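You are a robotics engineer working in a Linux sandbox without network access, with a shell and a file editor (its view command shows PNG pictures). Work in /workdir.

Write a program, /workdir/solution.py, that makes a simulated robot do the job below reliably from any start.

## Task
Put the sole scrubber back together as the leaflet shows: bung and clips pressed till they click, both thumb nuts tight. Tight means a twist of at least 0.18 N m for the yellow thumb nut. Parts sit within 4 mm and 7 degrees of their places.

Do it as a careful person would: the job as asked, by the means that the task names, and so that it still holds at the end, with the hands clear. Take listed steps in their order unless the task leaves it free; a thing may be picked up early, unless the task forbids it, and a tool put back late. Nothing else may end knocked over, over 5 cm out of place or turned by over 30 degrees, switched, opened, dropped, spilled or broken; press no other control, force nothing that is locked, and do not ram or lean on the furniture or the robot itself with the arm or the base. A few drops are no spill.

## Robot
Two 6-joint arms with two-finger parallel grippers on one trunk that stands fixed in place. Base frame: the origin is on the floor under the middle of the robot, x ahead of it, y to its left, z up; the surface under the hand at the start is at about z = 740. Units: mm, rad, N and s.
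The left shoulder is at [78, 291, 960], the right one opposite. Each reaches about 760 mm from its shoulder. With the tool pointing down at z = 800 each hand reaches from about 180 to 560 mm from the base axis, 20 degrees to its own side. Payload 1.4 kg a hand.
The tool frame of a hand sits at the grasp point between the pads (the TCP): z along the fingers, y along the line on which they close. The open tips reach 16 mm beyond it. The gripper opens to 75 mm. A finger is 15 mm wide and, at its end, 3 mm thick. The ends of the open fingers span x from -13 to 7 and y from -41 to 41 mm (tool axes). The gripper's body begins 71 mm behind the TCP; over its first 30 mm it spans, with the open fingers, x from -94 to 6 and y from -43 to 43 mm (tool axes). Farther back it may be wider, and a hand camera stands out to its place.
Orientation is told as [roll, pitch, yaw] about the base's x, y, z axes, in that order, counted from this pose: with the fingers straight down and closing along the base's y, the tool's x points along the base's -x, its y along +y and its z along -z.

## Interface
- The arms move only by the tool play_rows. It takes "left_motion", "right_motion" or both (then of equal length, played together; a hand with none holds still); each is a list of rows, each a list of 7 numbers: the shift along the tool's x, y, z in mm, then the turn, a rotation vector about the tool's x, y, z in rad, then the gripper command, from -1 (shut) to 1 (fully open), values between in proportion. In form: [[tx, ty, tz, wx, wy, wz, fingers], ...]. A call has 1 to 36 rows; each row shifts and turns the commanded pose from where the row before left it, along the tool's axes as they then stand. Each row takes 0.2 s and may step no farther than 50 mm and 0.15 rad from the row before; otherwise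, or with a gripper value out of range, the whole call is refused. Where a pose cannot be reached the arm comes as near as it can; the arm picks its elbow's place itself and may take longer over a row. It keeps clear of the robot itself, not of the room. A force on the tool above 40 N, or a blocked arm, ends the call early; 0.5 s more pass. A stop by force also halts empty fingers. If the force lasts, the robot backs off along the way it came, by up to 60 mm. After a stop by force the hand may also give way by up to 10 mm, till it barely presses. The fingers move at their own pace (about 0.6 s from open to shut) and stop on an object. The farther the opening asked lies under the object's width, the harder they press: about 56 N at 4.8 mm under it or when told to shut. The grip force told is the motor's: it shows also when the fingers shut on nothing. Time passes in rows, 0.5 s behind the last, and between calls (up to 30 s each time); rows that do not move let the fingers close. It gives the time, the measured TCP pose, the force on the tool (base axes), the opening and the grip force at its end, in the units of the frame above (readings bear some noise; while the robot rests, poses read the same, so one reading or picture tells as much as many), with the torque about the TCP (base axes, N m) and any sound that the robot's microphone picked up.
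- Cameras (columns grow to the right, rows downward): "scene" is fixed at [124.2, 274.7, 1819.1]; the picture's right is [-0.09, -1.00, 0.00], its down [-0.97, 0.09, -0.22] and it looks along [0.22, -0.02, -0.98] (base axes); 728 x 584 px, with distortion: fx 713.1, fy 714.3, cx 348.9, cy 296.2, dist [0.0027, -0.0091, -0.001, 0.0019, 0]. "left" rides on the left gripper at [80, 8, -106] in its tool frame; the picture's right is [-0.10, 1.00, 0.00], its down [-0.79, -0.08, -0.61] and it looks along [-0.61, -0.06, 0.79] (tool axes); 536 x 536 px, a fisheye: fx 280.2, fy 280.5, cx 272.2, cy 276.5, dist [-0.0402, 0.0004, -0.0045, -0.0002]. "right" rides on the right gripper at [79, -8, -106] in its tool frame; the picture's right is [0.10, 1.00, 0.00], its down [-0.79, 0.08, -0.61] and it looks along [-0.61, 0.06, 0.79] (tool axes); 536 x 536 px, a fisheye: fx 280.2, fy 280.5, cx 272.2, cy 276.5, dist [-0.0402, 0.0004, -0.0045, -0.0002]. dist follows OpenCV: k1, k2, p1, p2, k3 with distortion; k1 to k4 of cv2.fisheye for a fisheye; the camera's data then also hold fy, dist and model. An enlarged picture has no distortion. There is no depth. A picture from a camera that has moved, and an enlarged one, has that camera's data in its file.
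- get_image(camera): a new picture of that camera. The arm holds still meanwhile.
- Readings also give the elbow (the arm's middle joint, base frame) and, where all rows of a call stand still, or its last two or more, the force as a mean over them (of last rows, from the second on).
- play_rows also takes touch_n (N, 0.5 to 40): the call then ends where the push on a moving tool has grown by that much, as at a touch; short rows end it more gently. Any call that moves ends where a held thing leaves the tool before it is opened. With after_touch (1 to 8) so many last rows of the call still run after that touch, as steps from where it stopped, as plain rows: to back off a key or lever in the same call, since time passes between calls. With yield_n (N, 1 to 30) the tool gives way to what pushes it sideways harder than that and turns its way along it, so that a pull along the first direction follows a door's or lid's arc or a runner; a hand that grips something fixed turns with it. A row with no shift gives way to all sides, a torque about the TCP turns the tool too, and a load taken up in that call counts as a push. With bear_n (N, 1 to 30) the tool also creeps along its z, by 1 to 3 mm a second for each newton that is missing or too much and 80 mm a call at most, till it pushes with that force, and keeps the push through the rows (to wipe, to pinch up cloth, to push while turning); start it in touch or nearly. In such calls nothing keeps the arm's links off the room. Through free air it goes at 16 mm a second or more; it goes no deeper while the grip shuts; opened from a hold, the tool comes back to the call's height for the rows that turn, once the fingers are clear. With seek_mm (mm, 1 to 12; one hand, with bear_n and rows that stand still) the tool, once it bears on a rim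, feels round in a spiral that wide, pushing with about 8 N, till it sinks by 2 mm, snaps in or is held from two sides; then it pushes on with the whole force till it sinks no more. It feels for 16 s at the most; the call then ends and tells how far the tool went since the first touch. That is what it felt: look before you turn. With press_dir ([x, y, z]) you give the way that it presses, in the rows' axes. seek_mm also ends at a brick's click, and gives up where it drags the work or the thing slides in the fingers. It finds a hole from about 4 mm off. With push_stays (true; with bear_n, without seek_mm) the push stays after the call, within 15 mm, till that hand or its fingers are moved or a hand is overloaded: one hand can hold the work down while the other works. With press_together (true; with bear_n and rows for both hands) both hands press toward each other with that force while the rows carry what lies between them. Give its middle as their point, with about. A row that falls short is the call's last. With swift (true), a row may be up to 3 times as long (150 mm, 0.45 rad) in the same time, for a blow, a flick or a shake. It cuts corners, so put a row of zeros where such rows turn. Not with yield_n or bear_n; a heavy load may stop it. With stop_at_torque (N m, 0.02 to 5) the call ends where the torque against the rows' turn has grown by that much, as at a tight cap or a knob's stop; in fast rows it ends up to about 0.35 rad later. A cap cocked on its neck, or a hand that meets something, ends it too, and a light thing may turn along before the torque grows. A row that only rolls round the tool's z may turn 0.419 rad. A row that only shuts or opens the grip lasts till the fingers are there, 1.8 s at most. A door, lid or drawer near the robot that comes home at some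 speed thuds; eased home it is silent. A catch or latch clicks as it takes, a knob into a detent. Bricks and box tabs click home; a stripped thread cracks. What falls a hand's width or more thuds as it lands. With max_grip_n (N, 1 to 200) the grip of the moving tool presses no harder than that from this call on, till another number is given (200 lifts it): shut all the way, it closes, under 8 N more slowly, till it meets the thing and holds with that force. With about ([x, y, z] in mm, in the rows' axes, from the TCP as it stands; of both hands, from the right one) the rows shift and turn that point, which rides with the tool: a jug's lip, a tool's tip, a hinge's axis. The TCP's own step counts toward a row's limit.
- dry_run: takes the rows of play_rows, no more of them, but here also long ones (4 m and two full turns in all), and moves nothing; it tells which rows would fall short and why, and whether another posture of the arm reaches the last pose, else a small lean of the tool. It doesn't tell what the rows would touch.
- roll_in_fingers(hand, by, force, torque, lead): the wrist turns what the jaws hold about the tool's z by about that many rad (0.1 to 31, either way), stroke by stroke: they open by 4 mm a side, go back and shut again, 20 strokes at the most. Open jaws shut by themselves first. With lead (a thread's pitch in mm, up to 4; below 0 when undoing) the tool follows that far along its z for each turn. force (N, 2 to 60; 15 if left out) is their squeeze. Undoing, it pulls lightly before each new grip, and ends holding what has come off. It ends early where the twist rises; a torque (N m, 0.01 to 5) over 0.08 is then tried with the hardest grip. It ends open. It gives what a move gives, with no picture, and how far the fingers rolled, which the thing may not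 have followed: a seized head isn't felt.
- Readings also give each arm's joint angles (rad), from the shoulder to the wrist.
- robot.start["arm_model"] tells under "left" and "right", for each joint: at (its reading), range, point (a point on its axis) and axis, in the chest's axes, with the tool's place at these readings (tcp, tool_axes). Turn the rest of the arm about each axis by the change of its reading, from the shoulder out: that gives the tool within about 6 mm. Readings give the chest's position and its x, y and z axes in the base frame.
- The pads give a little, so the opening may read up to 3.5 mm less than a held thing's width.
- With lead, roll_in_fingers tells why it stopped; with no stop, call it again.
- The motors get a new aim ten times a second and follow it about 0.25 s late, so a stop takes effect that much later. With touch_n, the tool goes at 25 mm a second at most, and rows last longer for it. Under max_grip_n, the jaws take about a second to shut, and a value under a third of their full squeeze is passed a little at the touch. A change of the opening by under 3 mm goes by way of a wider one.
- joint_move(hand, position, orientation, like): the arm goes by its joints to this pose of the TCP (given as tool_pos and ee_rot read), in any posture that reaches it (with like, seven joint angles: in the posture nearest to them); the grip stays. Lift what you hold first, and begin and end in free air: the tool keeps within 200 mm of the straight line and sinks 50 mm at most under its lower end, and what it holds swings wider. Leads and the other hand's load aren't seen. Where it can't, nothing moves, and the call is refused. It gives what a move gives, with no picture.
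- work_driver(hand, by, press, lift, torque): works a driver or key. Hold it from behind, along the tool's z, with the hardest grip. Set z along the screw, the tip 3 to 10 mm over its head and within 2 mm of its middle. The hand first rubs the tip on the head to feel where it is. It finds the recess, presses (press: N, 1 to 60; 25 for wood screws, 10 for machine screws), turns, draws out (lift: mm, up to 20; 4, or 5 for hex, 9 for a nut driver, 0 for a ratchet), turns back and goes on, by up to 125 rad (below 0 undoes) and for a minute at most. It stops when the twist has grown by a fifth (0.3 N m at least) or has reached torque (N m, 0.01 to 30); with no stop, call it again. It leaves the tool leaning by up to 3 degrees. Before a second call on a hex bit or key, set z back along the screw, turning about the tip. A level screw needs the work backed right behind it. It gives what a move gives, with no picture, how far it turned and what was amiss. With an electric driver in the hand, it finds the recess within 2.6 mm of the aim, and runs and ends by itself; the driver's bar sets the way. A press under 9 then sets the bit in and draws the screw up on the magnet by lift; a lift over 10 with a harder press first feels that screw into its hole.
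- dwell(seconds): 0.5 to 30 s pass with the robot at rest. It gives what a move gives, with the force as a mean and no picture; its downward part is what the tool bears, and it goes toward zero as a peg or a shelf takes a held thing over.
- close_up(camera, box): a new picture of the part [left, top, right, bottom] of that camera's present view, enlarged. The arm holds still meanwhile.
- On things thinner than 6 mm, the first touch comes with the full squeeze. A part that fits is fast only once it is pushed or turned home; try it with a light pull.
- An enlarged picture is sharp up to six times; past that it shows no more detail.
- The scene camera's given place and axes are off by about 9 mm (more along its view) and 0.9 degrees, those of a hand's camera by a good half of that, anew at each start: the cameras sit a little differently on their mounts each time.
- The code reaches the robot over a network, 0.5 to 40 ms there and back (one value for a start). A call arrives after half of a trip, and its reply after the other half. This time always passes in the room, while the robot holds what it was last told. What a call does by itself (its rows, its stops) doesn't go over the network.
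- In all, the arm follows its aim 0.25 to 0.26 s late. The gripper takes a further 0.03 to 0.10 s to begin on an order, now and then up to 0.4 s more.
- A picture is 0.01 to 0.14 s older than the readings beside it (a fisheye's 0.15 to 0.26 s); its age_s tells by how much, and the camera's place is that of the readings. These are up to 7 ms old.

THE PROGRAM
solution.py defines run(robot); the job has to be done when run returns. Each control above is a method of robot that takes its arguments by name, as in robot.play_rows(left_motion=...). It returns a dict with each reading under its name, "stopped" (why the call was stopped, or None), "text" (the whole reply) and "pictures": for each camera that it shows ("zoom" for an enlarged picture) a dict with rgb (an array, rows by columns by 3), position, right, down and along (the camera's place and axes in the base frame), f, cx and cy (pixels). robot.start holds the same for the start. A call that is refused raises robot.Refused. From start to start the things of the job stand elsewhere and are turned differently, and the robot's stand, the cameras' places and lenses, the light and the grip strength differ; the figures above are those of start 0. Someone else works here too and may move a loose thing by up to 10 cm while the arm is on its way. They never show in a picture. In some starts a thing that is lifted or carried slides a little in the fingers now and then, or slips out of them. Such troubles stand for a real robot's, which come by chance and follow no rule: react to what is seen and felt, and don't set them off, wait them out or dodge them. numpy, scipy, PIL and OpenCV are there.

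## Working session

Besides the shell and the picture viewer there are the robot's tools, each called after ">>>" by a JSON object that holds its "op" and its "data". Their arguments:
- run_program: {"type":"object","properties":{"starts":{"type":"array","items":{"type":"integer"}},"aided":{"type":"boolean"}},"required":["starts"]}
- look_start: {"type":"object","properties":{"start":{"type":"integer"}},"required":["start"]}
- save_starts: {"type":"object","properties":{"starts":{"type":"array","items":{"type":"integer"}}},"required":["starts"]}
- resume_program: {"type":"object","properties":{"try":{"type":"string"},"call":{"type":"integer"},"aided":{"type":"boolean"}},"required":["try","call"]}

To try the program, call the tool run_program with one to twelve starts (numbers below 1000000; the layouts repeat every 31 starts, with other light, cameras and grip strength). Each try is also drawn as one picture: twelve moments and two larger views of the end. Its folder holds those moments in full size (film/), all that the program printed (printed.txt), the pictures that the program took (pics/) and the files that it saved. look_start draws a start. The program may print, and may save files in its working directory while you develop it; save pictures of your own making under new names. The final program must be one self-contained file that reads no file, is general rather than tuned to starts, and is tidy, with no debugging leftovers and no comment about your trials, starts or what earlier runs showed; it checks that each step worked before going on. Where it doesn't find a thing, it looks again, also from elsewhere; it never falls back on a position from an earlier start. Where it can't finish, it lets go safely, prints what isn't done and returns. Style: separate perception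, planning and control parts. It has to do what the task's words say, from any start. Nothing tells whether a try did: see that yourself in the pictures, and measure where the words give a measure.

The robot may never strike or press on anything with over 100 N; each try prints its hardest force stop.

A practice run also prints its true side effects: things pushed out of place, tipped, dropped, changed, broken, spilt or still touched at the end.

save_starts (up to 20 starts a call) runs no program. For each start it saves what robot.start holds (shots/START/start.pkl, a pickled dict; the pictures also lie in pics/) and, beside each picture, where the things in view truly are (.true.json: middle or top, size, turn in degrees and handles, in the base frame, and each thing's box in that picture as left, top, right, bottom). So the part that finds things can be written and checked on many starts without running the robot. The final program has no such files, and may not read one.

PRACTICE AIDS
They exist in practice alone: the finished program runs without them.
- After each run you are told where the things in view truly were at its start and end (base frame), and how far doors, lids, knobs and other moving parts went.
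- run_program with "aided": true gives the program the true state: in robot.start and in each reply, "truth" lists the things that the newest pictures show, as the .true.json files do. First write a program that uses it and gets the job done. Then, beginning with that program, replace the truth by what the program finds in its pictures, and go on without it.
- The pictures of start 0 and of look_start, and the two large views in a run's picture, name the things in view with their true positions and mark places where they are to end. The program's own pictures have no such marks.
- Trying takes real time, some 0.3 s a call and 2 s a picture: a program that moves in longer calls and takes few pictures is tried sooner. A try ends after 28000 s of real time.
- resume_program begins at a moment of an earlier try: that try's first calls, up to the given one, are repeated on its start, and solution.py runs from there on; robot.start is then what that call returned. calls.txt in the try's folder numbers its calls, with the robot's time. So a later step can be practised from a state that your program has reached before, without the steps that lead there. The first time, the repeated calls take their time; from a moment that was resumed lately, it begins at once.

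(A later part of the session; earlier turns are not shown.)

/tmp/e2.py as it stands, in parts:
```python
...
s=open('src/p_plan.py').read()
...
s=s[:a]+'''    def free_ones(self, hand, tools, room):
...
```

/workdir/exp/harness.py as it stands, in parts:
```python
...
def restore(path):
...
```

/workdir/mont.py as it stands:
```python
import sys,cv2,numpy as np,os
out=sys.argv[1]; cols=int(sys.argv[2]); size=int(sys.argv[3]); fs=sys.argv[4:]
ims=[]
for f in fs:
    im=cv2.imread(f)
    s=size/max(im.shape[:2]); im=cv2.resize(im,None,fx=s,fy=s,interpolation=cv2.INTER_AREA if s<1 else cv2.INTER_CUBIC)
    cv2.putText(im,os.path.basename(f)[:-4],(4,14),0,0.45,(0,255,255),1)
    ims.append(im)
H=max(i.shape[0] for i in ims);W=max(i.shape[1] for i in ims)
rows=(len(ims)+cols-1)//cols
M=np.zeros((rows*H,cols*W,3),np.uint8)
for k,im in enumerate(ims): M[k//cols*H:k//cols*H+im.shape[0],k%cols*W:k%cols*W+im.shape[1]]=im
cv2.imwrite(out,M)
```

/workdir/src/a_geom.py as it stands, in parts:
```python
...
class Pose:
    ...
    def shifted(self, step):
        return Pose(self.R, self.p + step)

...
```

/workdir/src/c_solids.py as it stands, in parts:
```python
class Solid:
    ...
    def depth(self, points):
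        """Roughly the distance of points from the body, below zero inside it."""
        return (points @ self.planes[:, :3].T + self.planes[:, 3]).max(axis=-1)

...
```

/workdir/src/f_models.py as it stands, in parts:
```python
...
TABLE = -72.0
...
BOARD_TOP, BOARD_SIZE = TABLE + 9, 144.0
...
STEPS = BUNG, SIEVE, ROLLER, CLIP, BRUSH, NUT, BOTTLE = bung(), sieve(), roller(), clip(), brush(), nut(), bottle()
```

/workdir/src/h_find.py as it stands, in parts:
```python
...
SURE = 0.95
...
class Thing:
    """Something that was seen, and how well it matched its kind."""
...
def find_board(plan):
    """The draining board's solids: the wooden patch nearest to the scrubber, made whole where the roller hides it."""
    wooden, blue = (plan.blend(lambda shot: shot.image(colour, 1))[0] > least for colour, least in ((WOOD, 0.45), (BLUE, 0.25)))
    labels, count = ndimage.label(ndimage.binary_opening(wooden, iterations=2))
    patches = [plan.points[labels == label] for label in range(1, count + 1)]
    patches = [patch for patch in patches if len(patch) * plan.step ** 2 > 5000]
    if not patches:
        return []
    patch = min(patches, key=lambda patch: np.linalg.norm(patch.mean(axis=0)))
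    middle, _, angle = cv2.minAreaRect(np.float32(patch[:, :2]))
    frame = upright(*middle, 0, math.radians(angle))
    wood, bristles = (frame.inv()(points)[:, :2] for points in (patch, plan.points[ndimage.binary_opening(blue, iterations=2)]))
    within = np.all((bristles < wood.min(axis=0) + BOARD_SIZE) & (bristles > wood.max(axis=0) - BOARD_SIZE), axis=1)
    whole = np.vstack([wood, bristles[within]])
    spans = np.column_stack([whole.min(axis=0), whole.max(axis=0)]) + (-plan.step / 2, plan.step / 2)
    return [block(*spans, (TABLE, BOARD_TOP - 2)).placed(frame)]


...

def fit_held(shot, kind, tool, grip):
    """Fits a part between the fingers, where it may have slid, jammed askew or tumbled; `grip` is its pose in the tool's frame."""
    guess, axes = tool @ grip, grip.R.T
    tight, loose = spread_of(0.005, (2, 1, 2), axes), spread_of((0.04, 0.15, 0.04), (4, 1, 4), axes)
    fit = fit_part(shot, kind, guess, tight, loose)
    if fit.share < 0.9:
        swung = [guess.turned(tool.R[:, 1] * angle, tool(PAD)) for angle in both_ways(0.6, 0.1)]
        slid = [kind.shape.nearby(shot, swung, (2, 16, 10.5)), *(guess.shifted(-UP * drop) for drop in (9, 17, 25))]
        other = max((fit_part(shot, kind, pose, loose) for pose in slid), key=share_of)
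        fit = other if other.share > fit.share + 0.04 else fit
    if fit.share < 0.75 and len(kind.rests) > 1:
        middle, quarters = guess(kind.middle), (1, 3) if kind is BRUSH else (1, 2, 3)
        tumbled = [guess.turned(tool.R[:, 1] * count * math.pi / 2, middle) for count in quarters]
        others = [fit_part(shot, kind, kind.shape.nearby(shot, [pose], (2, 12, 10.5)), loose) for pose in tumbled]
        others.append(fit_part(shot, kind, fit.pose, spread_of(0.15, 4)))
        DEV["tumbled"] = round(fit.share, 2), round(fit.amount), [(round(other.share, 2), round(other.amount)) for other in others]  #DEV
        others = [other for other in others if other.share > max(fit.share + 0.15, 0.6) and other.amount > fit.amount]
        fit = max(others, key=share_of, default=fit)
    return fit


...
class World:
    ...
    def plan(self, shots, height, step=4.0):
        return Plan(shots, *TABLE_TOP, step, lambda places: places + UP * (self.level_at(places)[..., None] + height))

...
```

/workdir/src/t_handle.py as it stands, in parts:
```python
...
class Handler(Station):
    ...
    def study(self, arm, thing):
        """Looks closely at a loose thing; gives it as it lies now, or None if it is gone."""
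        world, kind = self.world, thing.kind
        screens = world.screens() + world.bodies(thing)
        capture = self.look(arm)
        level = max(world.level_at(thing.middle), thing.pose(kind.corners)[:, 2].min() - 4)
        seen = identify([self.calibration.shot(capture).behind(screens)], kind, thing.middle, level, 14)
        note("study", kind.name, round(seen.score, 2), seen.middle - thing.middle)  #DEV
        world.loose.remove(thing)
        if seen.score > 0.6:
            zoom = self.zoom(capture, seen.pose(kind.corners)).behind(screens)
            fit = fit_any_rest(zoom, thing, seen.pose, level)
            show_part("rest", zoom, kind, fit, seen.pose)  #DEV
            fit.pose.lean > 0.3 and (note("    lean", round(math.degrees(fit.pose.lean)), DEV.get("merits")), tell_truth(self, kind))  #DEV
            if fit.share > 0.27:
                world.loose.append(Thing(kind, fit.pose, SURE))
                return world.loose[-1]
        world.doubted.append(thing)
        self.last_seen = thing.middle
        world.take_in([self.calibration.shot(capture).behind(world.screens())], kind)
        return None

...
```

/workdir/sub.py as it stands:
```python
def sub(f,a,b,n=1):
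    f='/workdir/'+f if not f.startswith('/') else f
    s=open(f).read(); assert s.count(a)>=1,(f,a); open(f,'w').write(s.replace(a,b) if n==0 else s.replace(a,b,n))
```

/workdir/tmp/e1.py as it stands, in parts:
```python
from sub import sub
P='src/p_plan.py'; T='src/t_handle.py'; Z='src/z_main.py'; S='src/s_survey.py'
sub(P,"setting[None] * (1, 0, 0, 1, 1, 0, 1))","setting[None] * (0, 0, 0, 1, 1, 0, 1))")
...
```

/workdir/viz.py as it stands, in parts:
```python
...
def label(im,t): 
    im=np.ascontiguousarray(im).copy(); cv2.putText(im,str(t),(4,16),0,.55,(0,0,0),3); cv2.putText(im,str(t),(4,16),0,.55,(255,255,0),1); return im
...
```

View /workdir/tmp/m.jpg

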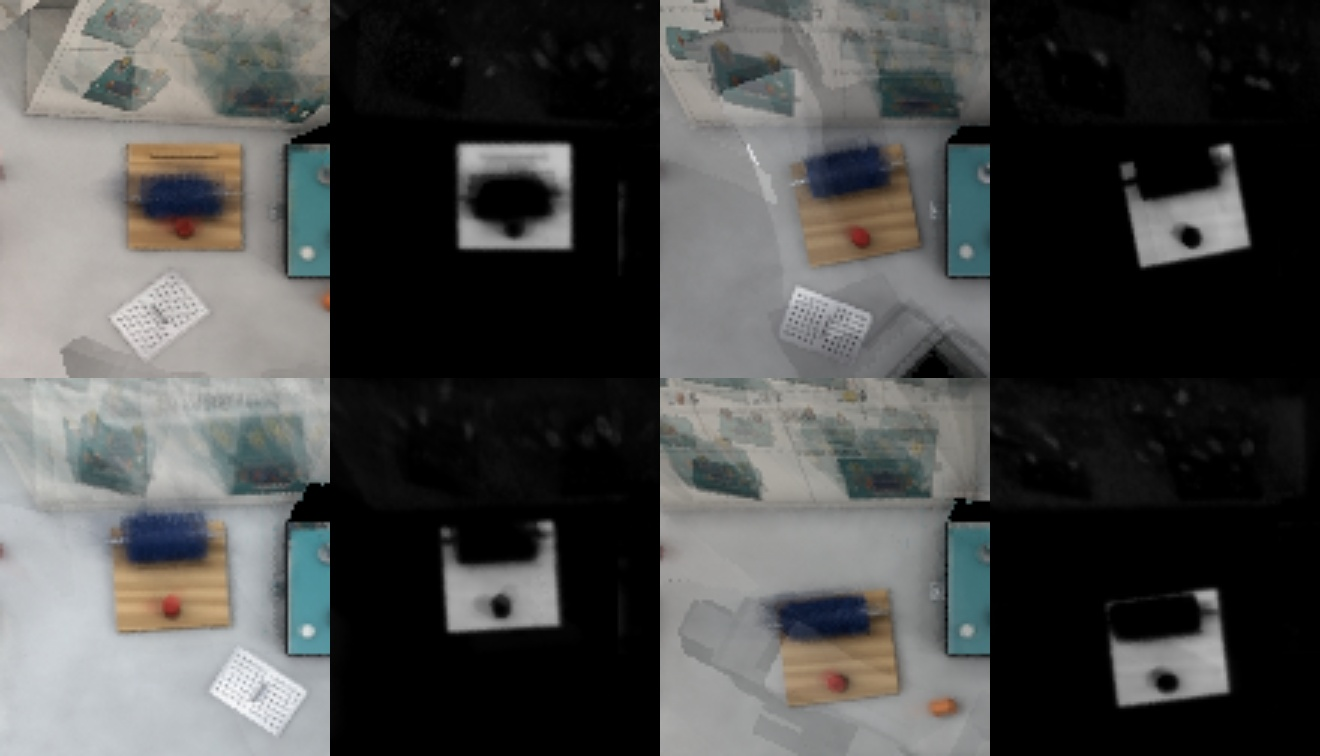

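```bash
cd /workdir && PYTHONPATH=. python3 - <<'E'
from sub import sub
f='src/h_find.py'
sub(f,'''    labels, count = ndimage.label(ndimage.binary_opening(wooden, iterations=2))
    patches = [plan.points[labels == label] for label in range(1, count + 1)]
''','''    wooden, blue = (ndimage.binary_opening(mask, iterations=2) for mask in (wooden, blue))
    labels, count = ndimage.label(ndimage.binary_dilation(wooden | blue, iterations=2))
    patches = [plan.points[wooden & (labels == label)] for label in range(1, count + 1)]
''')
sub(f,'plan.points[ndimage.binary_opening(blue, iterations=2)]','plan.points[blue]')
E
python3 t103.py 0 > tmp/a.txt 2>&1 & python3 t103.py 1 > tmp/b.txt 2>&1; wait; sort -n tmp/a.txt tmp/b.txt | cut -c1-50 | paste - - ; grep -h "PLAN" runs/023_start{197,187,206,199,208,193,202}/notes.txt | awk '{for(i=1;i<=NF;i++) if($i=="cost" && $(i+1)>3) print}' | cut -c1-130
```

```text
 0 | None -63.0 [181. 176.] room 58 | None -63.0 [	 1 | [ -5. -16.] -63.0 [152. 144.] room 22 | [ -3.
 2 | [-3. -1.] -63.0 [179. 175.] room 41 | [26. -3	 3 | [ -2. -12.] -63.0 [162. 157.] room 29 | [ -3.
 4 | [-5.  5.] -63.0 [170. 164.] room 47 | [-4.  4	 5 | [0. 3.] -63.0 [152. 144.] room 42 | [0. 3.] -
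 6 | [-1. -4.] -63.0 [148. 144.] room 35 | [ 1. -6	 7 | None -63.0 [161. 157.] room 48 | None -63.0 [
 8 | [2. 4.] -63.0 [152. 140.] room 53 | [-2.  4.]	 9 | [1. 0.] -63.0 [169. 163.] room 48 | [-2. -0.]
10 | [6. 2.] -63.0 [166. 159.] room 43 | [-4. -7.]	11 | [-16.  -6.] -63.0 [173. 167.] room 34 | [-13.
12 | [ -8. -20.] -63.0 [184. 180.] room 27 | [ -7.	13 | [ -7. -10.] -63.0 [173. 168.] room 32 | None 
14 | [-4. -8.] -63.0 [182. 177.] room 33 | [ -2. -	15 | None -72.0 [152. 140.] room 1 | None -72.0 [1
16 | None -63.0 [169. 163.] room 44 | None -63.0 [	17 | None -63.0 [166. 155.] room 38 | None -63.0 [
18 | [ -4. -10.] -63.0 [152. 144.] room 29 | [ -4.	19 | [-17.  -6.] -63.0 [152. 148.] room 36 | [-9. 
20 | [ 4. -2.] -63.0 [173. 168.] room 40 | [ 3. -1	21 | [-2. -8.] -63.0 [174. 168.] room 33 | [ -2. -
22 | None -63.0 [152. 144.] room 42 | None -63.0 [	23 | [ 9. -1.] -63.0 [165. 161.] room 40 | [ 38. -
24 | [3. 0.] -63.0 [148. 144.] room 40 | [ 3. -2.]	25 | [ 1. -1.] -63.0 [152. 148.] room 40 | [1. 1.]
26 | None -63.0 [160. 153.] room 40 | None -63.0 [	27 | [4. 5.] -63.0 [176. 169.] room 49 | [4. 3.] -
28 | None -63.0 [186. 182.] room 37 | None -63.0 [	29 | None -63.0 [171. 166.] room 47 | None -63.0 [
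30 | [3. 2.] -63.0 [152. 144.] room 41 | [ 1. -6.]	
[ 177  645s] PLAN axle clip [-39.11 125.11 -58.45] cost 4.4 ('left', 'askew', 37) [-430.  -12.  -72.]
[ 219  898s] PLAN axle clip [-39.11 125.11 -58.45] cost 5.1 ('left', 'askew', 37) [ -10. -162.  -72.]
[ 243 1089s] PLAN axle clip [-38.27 124.42 -61.96] cost 6.0 ('left', 'askew', 37) [ -10. -162.  -72.]
[ 227  751s] PLAN axle clip [ 296.43 -186.89  -58.45] cost 3.3 ('right', 'askew', 53) [200. -72. -72.]
[ 233  848s] PLAN axle clip [ 296.89 -189.11  -58.45] cost 3.4 ('right', 'askew', 53) [200. -72. -72.]
[ 454 1463s] PLAN thumb nut [  16.94 -143.87  -63.95] cost 6.3 ('right', 'askew', 37.0) [380.    78.   -71.95]
[ 628 2004s] PLAN thumb nut [  16.94 -143.87  -63.95] cost 6.1 ('right', 'askew', 37.0) [200.   -72.   -71.95]
[ 145  653s] PLAN axle clip [ 132.89 -188.21  -58.45] cost 3.2 ('left', 'askew', 64) [230. -42. -72.]
[ 159  844s] PLAN axle clip [ -86.28 -184.14  -59.22] cost 5.0 ('right', 'askew', 48) [320.  78. -72.]
[ 159  901s] PLAN axle clip [ 132.89 -188.21  -58.45] cost 3.1 ('left', 'askew', 64) [230. -42. -72.]
[ 198 1108s] PLAN axle clip [ -86.28 -184.14  -59.22] cost 5.0 ('right', 'askew', 48) [320.  78. -72.]
[ 250 1281s] PLAN axle clip [ -86.28 -184.14  -59.22] cost 4.0 ('right', 'askew', 64) [230. -42. -72.]
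[ 268 1473s] PLAN axle clip [ -86.4  -183.84  -59.09] cost 5.6 ('left', 'askew', 48) [-460.  -42.  -72.]
[  80  393s] PLAN sieve [  53.85 -149.37  -64.  ] cost 3.5 ('right', 'askew', 18) [ 350. -162.  -72.]
[  93  462s] PLAN sieve [  53.15 -149.63  -64.  ] cost 3.5 ('right', 'askew', 18) [ 350. -162.  -72.]
[ 121  552s] PLAN sieve [  52.85 -147.56  -67.71] cost 4.3 ('right', 'askew', 26) [ 350. -162.  -72.]
[ 151  703s] PLAN sieve [  59.91 -147.06  -68.1 ] cost 4.0 ('right', 'askew', 18) [ 350. -162.  -72.]
[ 180  810s] PLAN sieve [  57.29 -146.    -67.9 ] cost 4.9 ('right', 'askew', 26) [ 350. -162.  -72.]
[ 210  935s] PLAN sieve [  56.15 -145.7   -68.17] cost 4.7 ('right', 'askew', 26) [ 350. -162.  -72.]
[ 241 1026s] PLAN sieve [  57.38 -142.32  -68.21] cost 4.9 ('right', 'askew', 26) [ 350. -162.  -72.]
[ 271 1146s] PLAN sieve [  60.27 -140.02  -68.49] cost 5.3 ('right', 'askew', 18) [ 350. -162.  -72.]
[ 302 1249s] PLAN sieve [  63.5  -139.55  -68.15] cost 5.3 ('right', 'askew', 26) [ 350. -162.  -72.]
[ 331 1365s] PLAN sieve [  62.88 -138.48  -68.04] cost 5.0 ('right', 'askew', 18) [230. -42. -72.]
[ 363 1482s] PLAN sieve [  57.47 -137.57  -68.19] cost 4.4 ('right', 'askew', 42) [ 350. -162.  -72.]
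[ 505 1741s] PLAN axle clip [ 78.21 125.96 -63.4 ] cost 5.9 ('left', 'askew', 48) [301.73 -48.77 -63.4 ]
[ 555 1859s] PLAN axle clip [ 78.21 125.96 -63.4 ] cost 5.9 ('left', 'askew', 48) [301.73 -48.77 -63.4 ]
[ 236 1000s] PLAN sieve [-393.45 -137.09  -68.95] cost 3.4 ('left', 'askew', 26) [ -40. -162.  -72.]
[ 337 1288s] PLAN roller brush [-272.95   58.    -48.9 ] cost 3.7 ('left', 'askew', 28) [ -70.  -162.   -48.9]
[ 255  811s] PLAN side brush [ 43.65 137.25 -44.5 ] cost 3.7 ('left', 'askew', 75) [ 110. -132.  -72.]
[ 289  934s] PLAN side brush [ 43.65 137.25 -44.5 ] cost 3.6 ('left', 'askew', 75) [-370. -162.  -72.]
```

```bash
cd /workdir; awk '/PLAN sieve/{f=1} f' runs/023_start199/notes.txt | grep -v "route\|  base\|PLAN" | head -48 | cut -c1-150; echo; awk '/^\[ 198/{f=1} f' runs/023_start206/notes.txt | grep -v "route\|  base" | head -36 | cut -c1-150
```

```text
[  86  428s] study sieve 0.4 [-3.   7.5  0. ]
[  86  429s] search sieve [  60. -162.  -68.] 37
[  93  453s] sieve [  53. -150.] yaw 9 lean 0 s 0.89;
[  96  478s] study sieve 0.92 [0.14 0.51 0.  ]
[  97  481s]   rest sieve share 0.97 amount 272 [-0.01 -0.   -0.2 ] [-0.44  1.56 -3.71]
[ 116  526s] at part [ 3.56 -3.84 -3.4 ] 1.26
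[ 128  588s] study sieve 0.91 [ 7.36 -0.51  3.71]
[ 129  592s]   rest sieve share 0.94 amount 264 [-0.01 -0.    0.17] [-0.29  1.01 -4.1 ]
[ 146  656s] at part [ 3.33 -6.69 -3.46] 1.59
[ 158  736s] study sieve 0.9 [-1.5  0.   4.1]
[ 159  739s]   rest sieve share 0.93 amount 259 [-0.01 -0.   -0.14] [-1.13  1.05 -3.9 ]
[ 175  782s] at part [ 0.65 -4.14 -4.42] 1.05
[ 186  837s] study sieve 0.89 [-0.99 -1.64  3.9 ]
[ 187  842s]   rest sieve share 0.95 amount 266 [-0.02 -0.   -0.3 ] [-0.15  1.94 -4.17]
[ 205  895s] at part [ 0.87 -2.92 -3.7 ] 0.69
[ 216  962s] study sieve 0.89 [1.5  1.5  4.17]
[ 217  965s]   rest sieve share 0.98 amount 273 [-0.   -0.   -0.25] [-0.27  1.88 -4.21]
[ 236 1003s] at part [ 5.05 -4.84 -4.13] 1.48
[ 248 1054s] study sieve 0.9 [3.14 0.51 4.21]
[ 249 1058s]   rest sieve share 0.96 amount 268 [-0.01 -0.01 -0.52] [-0.25  1.78 -4.49]
[ 266 1109s] at part [ 3.69 -4.5  -4.14] 1.03
[ 278 1181s] study sieve 0.89 [ 3.99 -1.36  4.49]
[ 279 1184s]   rest sieve share 0.95 amount 267 [-0.02 -0.01 -0.37] [-0.76  1.83 -4.15]
[ 297 1221s] at part [ 0.69 -5.86 -4.12] 1.15
[ 308 1287s] study sieve 0.91 [0.   0.   4.15]
[ 309 1291s]   rest sieve share 0.91 amount 255 [-0.02 -0.02  0.01] [-0.61  1.07 -4.04]
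[ 326 1336s] at part [ 2.91 -4.64 -3.3 ] 1.25
[ 338 1387s] study sieve 0.88 [-5.49 -0.14  4.04]
[ 339 1390s]   rest sieve share 0.92 amount 256 [-0.03 -0.02  0.36] [ 0.08  1.05 -4.19]
[ 358 1437s] at part [ 3.4  -2.29 -3.78] 0.76
[ 370 1515s] study sieve 0.9 [ 1.5  -1.5   4.19]
[ 371 1517s]   rest sieve share 0.95 amount 265 [-0.02  0.    0.11] [-0.9   1.21 -3.91]
[ 387 1555s] at part [-3.38  1.91 -0.87] 0.59
[ 388 1556s] gripped 6.5 of 6 [ 0.04  6.08 -3.72] 51.7
[ 396 1576s]   held sieve share 0.15 amount 42 [-0.02 -0.    0.01] [-0.08  0.11 -1.08]
[ 402 1585s]     set down, lean 0 for 0 off [-1.79  2.25 -5.18] rot [ 0.23  0.12 -0.08] F [0.1, -1.5, 2.0] M [-0.04, 0.03, -0.01] open 5.0 short [ 0. 
[ 412 1605s] study sieve 0.91 [9.  1.5 0. ]
[ 413 1608s]   rest sieve share 1.00 amount 272 [-0.13 -0.19  0.09] [ 1.07  0.14 -0.86]
[ 423 1616s] at part [-0.76 -0.12 -0.23] 0.25
[ 424 1617s] gripped 5.0 of 6 [-1.61  1.91 -1.49] 52.0
[ 432 1635s]   held sieve share 0.99 amount 246 [ 0.1   0.1  -0.13] [-0.34 -1.15 -0.62]
[ 432 1635s] CHECKPOINT hover
[ 440 1642s]     settled off [-1.9   0.59 45.37] rot [5.75 3.99 0.25] F [1.7, -0.4, -1.3] M [0.0, 0.0, 0.0] open 5.0 short [ 0.   -0.23 -0.05 -0.13 -0
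[ 442 1648s]     entered off [ 1.09  1.2  25.73] rot [1.52 1.24 0.34] F [-1.8, 0.2, 0.0] M [0.07, -0.02, -0.04] open 5.0 short [ 0.08  0.26  0.22  1.2
[ 444 1650s]     pressed 3 off [0.11 0.85 3.32] rot [ 0.49 -0.01  0.21] F [-1.1, -1.1, 5.3] M [0.07, 0.28, 0.0] open 5.0 short [-0.    0.73 -0.13 -0.1
[ 446 1653s]     pressed 10 off [-0.18  0.68  0.72] rot [ 0.21 -0.28  0.08] F [-3.8, -1.5, 11.2] M [0.04, -0.35, 0.0] open 5.0 short [0.2  0.12 0.02 0
[ 453 1662s]   done sieve share 1.00 amount 200 [ 0.14 -0.06  0.06] [ 0.42  1.05 -0.05]
[ 453 1662s] CHECKPOINT step

[ 198 1108s] PLAN axle clip [ -86.28 -184.14  -59.22] cost 5.0 ('right', 'askew', 48) [320.  78. -72.]
[ 198 1108s] PLAN axle clip [230.   -42.   -58.45] cost 0.1 ('right', 15, 48.0) [ 66. -39.   0.]
[ 203 1151s] study axle clip 0.9 [-3.73  0.    0.  ]
[ 204 1159s]   rest axle clip share 0.83 amount 218 [-0.8  -0.78  0.34] [-1.81  0.99 -1.88]
[ 208 1168s] at part [ 0.18  0.36 -0.72] 0.17
[ 209 1170s] gripped 27.0 of 28 [0.65 0.03 0.17] 52.1
[ 217 1193s]   held axle clip share 0.87 amount 120 [ 0.08  0.67 -0.71] [-0.09 -0.75  1.62]
[ 217 1193s] CHECKPOINT hover
[ 225 1206s]     settled off [ 0.21 -0.08 21.96] rot [-0.   -0.06  0.1 ] F [-2.0, -2.7, 0.1] M [-0.02, -0.02, -0.01] open 27.0 short [ 0.    0.    0.2
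[ 227 1210s]     entered off [-4.75  1.12 16.72] rot [0.24 0.29 0.14] F [1.4, 1.9, 7.8] M [-0.16, 0.11, 0.0] open 27.0 short [-0.05  0.35  1.65 -1.63 
[ 237 1222s]     settled off [ 0.58  0.05 21.39] rot [ 0.02 -0.08  0.08] F [-0.4, -0.3, -0.5] M [0.0, 0.01, 0.0] open 27.0 short [ 0.02 -0.03  0.02 -0
[ 239 1225s]     entered off [-2.6  -0.66  8.57] rot [0.07 0.01 0.18] F [0.7, 0.6, 1.0] M [-0.01, 0.0, 0.04] open 27.0 short [-0.1  -0.13  0.59 -0.42 
[ 241 1228s]     pressed 3 off [ 0.38 -1.02 -0.38] rot [ 0.1  -0.13  0.46] F [-0.3, 1.2, 3.6] M [-0.03, 0.01, -0.04] open 27.0 short [-0.33 -0.34  0.5
[ 243 1231s] TEXT ['heard: snap'] {'heard': 'snap'}
[ 243 1231s]     pressed 12 off [ 0.4  -1.32 -2.68] rot [-0.   -0.03  0.48] F [1.4, 3.9, 13.6] M [-0.33, 0.12, -0.09] open 27.0 short [-0.3  -0.43  0.
[ 250 1244s]   done axle clip share 0.80 amount 168 [-0.31 -1.98  0.35] [-0.45 -0.11  0.09]
[ 250 1244s] CHECKPOINT step
[ 250 1281s] PLAN axle clip [ -86.28 -184.14  -59.22] cost 4.0 ('right', 'askew', 64) [230. -42. -72.]
[ 255 1314s] study axle clip 0.88 [ 0.93 -0.93  0.77]
[ 256 1319s]   rest axle clip share 0.81 amount 101 [ 0.   -0.02  1.53] [-1.05  1.23 -0.64]
[ 264 1347s] SHORT right hand would fall short: row 4 (row 4: the arm would meet the robot's body; short by 3.0 mm and 0.0 rad; no clear posture reach
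[ 265 1348s] RECOVER right 47.7 [ -81.79 -171.1   -18.89]
[ 268 1473s] PLAN axle clip [ -86.4  -183.84  -59.09] cost 5.6 ('left', 'askew', 48) [-460.  -42.  -72.]
[ 275 1517s] study axle clip 0.87 [ 0.93 -0.93  0.64]
[ 276 1522s]   rest axle clip share 0.82 amount 103 [ 0.02 -0.02 -3.34] [-0.87  1.17 -1.52]
[ 285 1545s] at part [-0.18  0.38  0.55] 0.18
[ 286 1547s] gripped 26.6 of 28 [-0.23 -0.01  0.65] 51.6
[ 294 1573s]   held axle clip share 0.77 amount 136 [ 0.34  0.03 -3.07] [-0.28 -1.39 -0.97]
[ 302 1589s]     set down, lean 0 for 0 off [-0.2   0.27 -2.03] rot [-0.08 -0.08 -0.  ] F [0.3, 0.7, 2.4] M [-0.02, 0.03, 0.0] open 26.6 short [-0.02 
[ 307 1595s] PLAN axle clip [-460.    -42.    -58.45] cost 0.1 ('left', 15, 48.0) [-66. -39.   0.]
[ 310 1601s] study axle clip 0.89 [0.93 0.   0.  ]
[ 311 1607s]   rest axle clip share 0.76 amount 199 [0.01 0.02 5.13] [-1.25  1.14 -2.07]
[ 315 1613s] at part [ 0.62  0.66 -0.01] 0.31
[ 316 1614s] gripped 27.0 of 28 [0.48 0.84 0.55] 51.6
[ 324 1636s]   held axle clip share 0.78 amount 126 [ 0.1  -0.09  0.07] [-1.03  1.02  1.98]
[ 324 1637s] CHECKPOINT hover
```

```bash
cd /workdir && grep -n "  base" runs/023_start199/notes.txt | sed -n 17,34p | cut -c1-130; cd runs/023_start199/dbg; python3 /workdir/mont.py /workdir/tmp/m.jpg 3 500 $(ls 128* 129* 370* 371* 396* 413*rest*)
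```

```text
61:[  86  428s]   base right share 0.86 amount 134 True [ 0.99 -0.25 -0.05] [-1.1   1.83  2.46] chi 9.7
66:[  93  452s]   base left share 0.95 amount 166 True [-0.38 -0.05  0.06] [ 0.12 -2.62  0.86] chi 4.1
70:[  96  478s]   base left share 0.96 amount 185 True [ 0.04 -0.21  0.15] [-0.43 -0.31  0.76] chi 1.9
75:[ 104  511s]   base right share 0.85 amount 128 True [ 0.76 -0.12  0.16] [-0.85 -0.46  0.49] chi 2.5
80:[ 128  587s]   base left share 0.96 amount 186 True [ 0.11 -0.11 -0.03] [ 0.1  -0.33  0.56] chi 0.5
85:[ 136  646s]   base right share 0.84 amount 133 True [0.87 0.02 0.11] [-0.98  0.01  0.07] chi 2.6
90:[ 158  735s]   base left share 0.95 amount 173 True [-0.06 -0.1  -0.13] [ 1.11  0.06 -0.1 ] chi 0.6
95:[ 165  772s]   base right share 0.92 amount 114 True [ 0.58 -0.29  0.24] [-0.07 -2.82  1.3 ] chi 5.4
100:[ 186  837s]   base left share 0.95 amount 183 True [-0.03 -0.09  0.12] [-1.13 -0.47  0.18] chi 0.5
105:[ 193  884s]   base right share 0.91 amount 136 True [ 0.38  0.35 -0.32] [1.21 2.53 1.19] chi 3.6
110:[ 216  962s]   base left share 0.95 amount 183 True [ 0.11 -0.15 -0.08] [0.23 0.05 0.3 ] chi 0.2
115:[ 224  994s]   base right share 0.85 amount 111 True [-0.24 -0.32  0.1 ] [-0.81 -0.6  -2.18] chi 2.1
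120:[ 248 1054s]   base left share 0.95 amount 189 True [ 0.05  0.02 -0.01] [-0.05 -0.02 -0.17] chi 0.1
125:[ 256 1101s]   base right share 0.85 amount 163 True [-1.36  0.19  0.07] [-0.37  1.16 -0.42] chi 11.9
130:[ 278 1181s]   base left share 0.95 amount 185 True [ 0.2  -0.05  0.01] [-0.1   0.26  0.27] chi 0.2
135:[ 285 1212s]   base right share 0.99 amount 94 True [ 0.99 -0.47  0.07] [-0.15 -2.77  0.26] chi 8.6
140:[ 308 1287s]   base left share 0.95 amount 182 True [-0.03  0.06 -0.01] [ 0.41 -0.62 -0.44] chi 0.3
145:[ 316 1329s]   base right share 0.83 amount 178 True [-0.93  0.35 -0.11] [ 0.9   2.53 -0.77] chi 7.0
```

View /workdir/tmp/m.jpg

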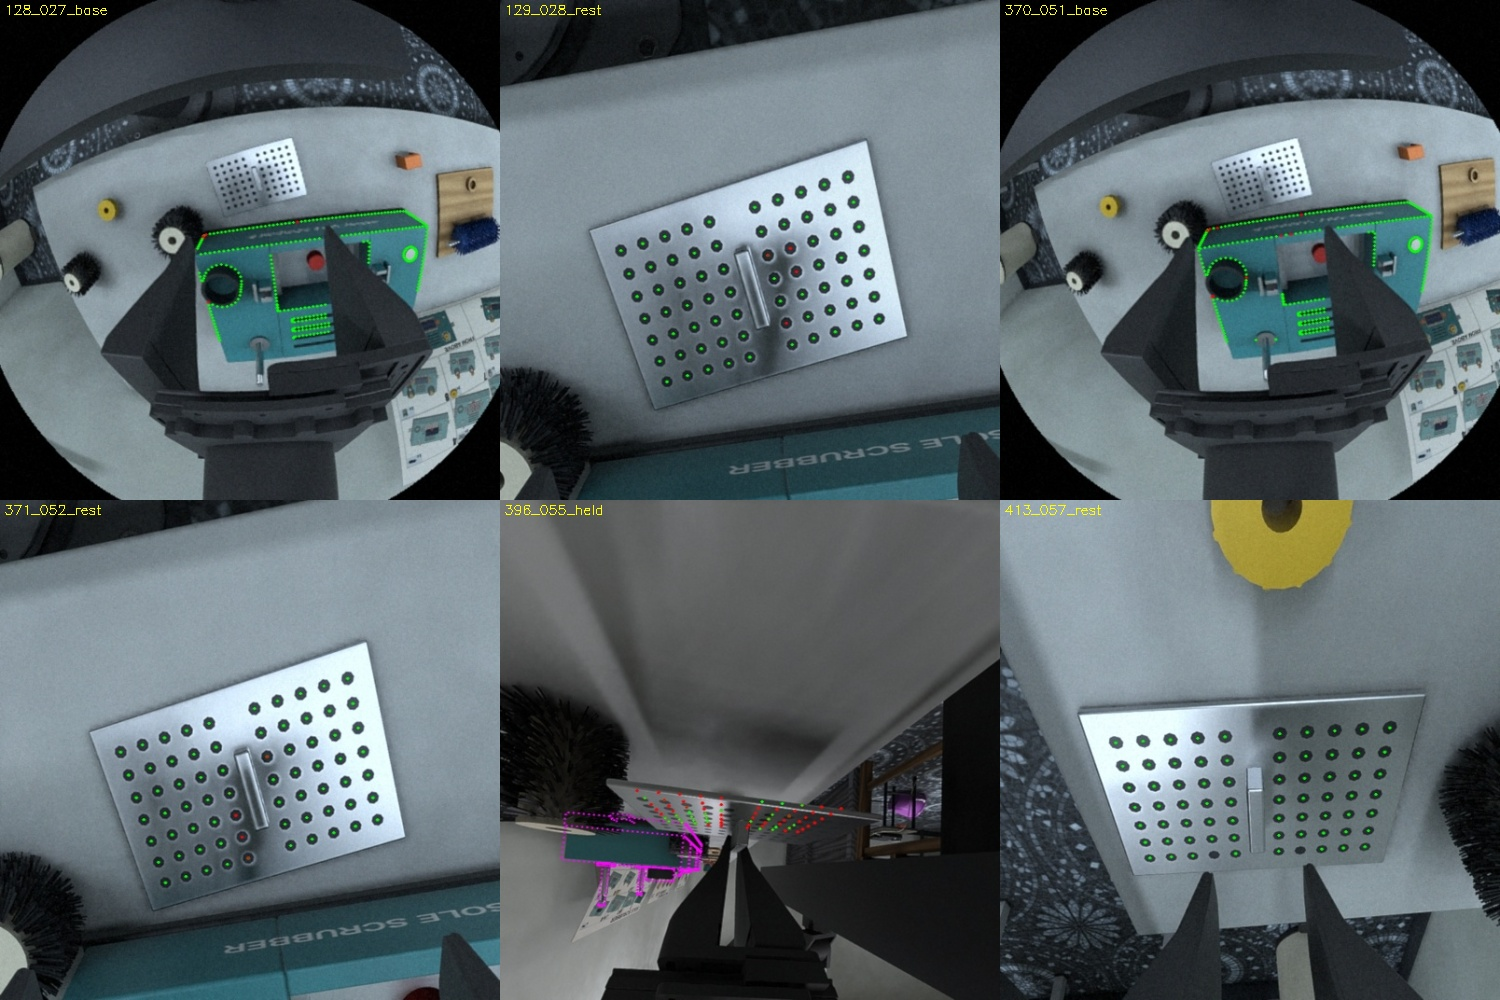

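```bash
cd /workdir && PYTHONPATH=. python3 - <<'E'
from sub import sub
sub('src/h_find.py','''def fit_held(shot, kind, tool, grip):
''','''def levelled(shot, kind, pose, level):
    """A fitted pose, slid along the line of sight onto its level if it was seen from too far to tell its depth."""
    sight, rise = pose(kind.middle) - shot.eye, level - pose(kind.corners)[:, 2].min()
    return pose.shifted(sight * rise / sight[2]) if sight[2] < -190 and abs(rise) < 7 else pose


def fit_held(shot, kind, tool, grip):
''')
sub('src/t_handle.py','world.loose.append(Thing(kind, fit.pose, SURE))','world.loose.append(Thing(kind, levelled(zoom, kind, fit.pose, level), SURE))')
E
cat > t106.py <<'E'
from dev import *
rows=[]
for f in sorted(glob.glob('runs/023_*/ck/*shot_rest.pkl')):
    shot,m=restore(f); k=m['kind']; s=m['fit'](k.middle)-shot.eye
    lo=m['fit'](k.corners)[:,2].min(); lo-= TABLE if k not in (BUNG,ROLLER) else BOARD_TOP
    rows.append((k.name,-s[2],lo))
for k in STEPS:
    for far in (0,1):
        v=np.array([(h,lo) for n,h,lo in rows if n==k.name and (h>190)==far])
        if len(v): print(k.name,far,len(v),'h',v[:,0].min().round(),v[:,0].max().round(),'z',np.median(v[:,1]).round(1),v[:,1].std().round(1))
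E
python3 t106.py; python3 build.py; python3 chk.py
```

```text
drain bung 0 15 h 75.0 147.0 z 0.3 4.0
sieve 0 12 h 110.0 171.0 z -1.4 0.8
sieve 1 14 h 227.0 334.0 z -4.1 0.5
roller brush 0 17 h 51.0 185.0 z -7.8 18.3
axle clip 0 28 h 78.0 187.0 z -2.3 1.0
axle clip 1 7 h 315.0 327.0 z -1.5 1.6
side brush 0 22 h 73.0 148.0 z 1.1 1.0
side brush 1 2 h 314.0 323.0 z 0.2 0.8
thumb nut 0 34 h 49.0 187.0 z 0.0 0.8
thumb nut 1 3 h 293.0 317.0 z -1.1 0.7
soap bottle 0 9 h 128.0 181.0 z 1.2 0.9
unused method P persistent_id
unused method P reducer_override
unused method U persistent_load
undefined []
unused ['BUNG', '__doc__', 'layout_of', 'restore', 'true_of']
long lines 33 373
```

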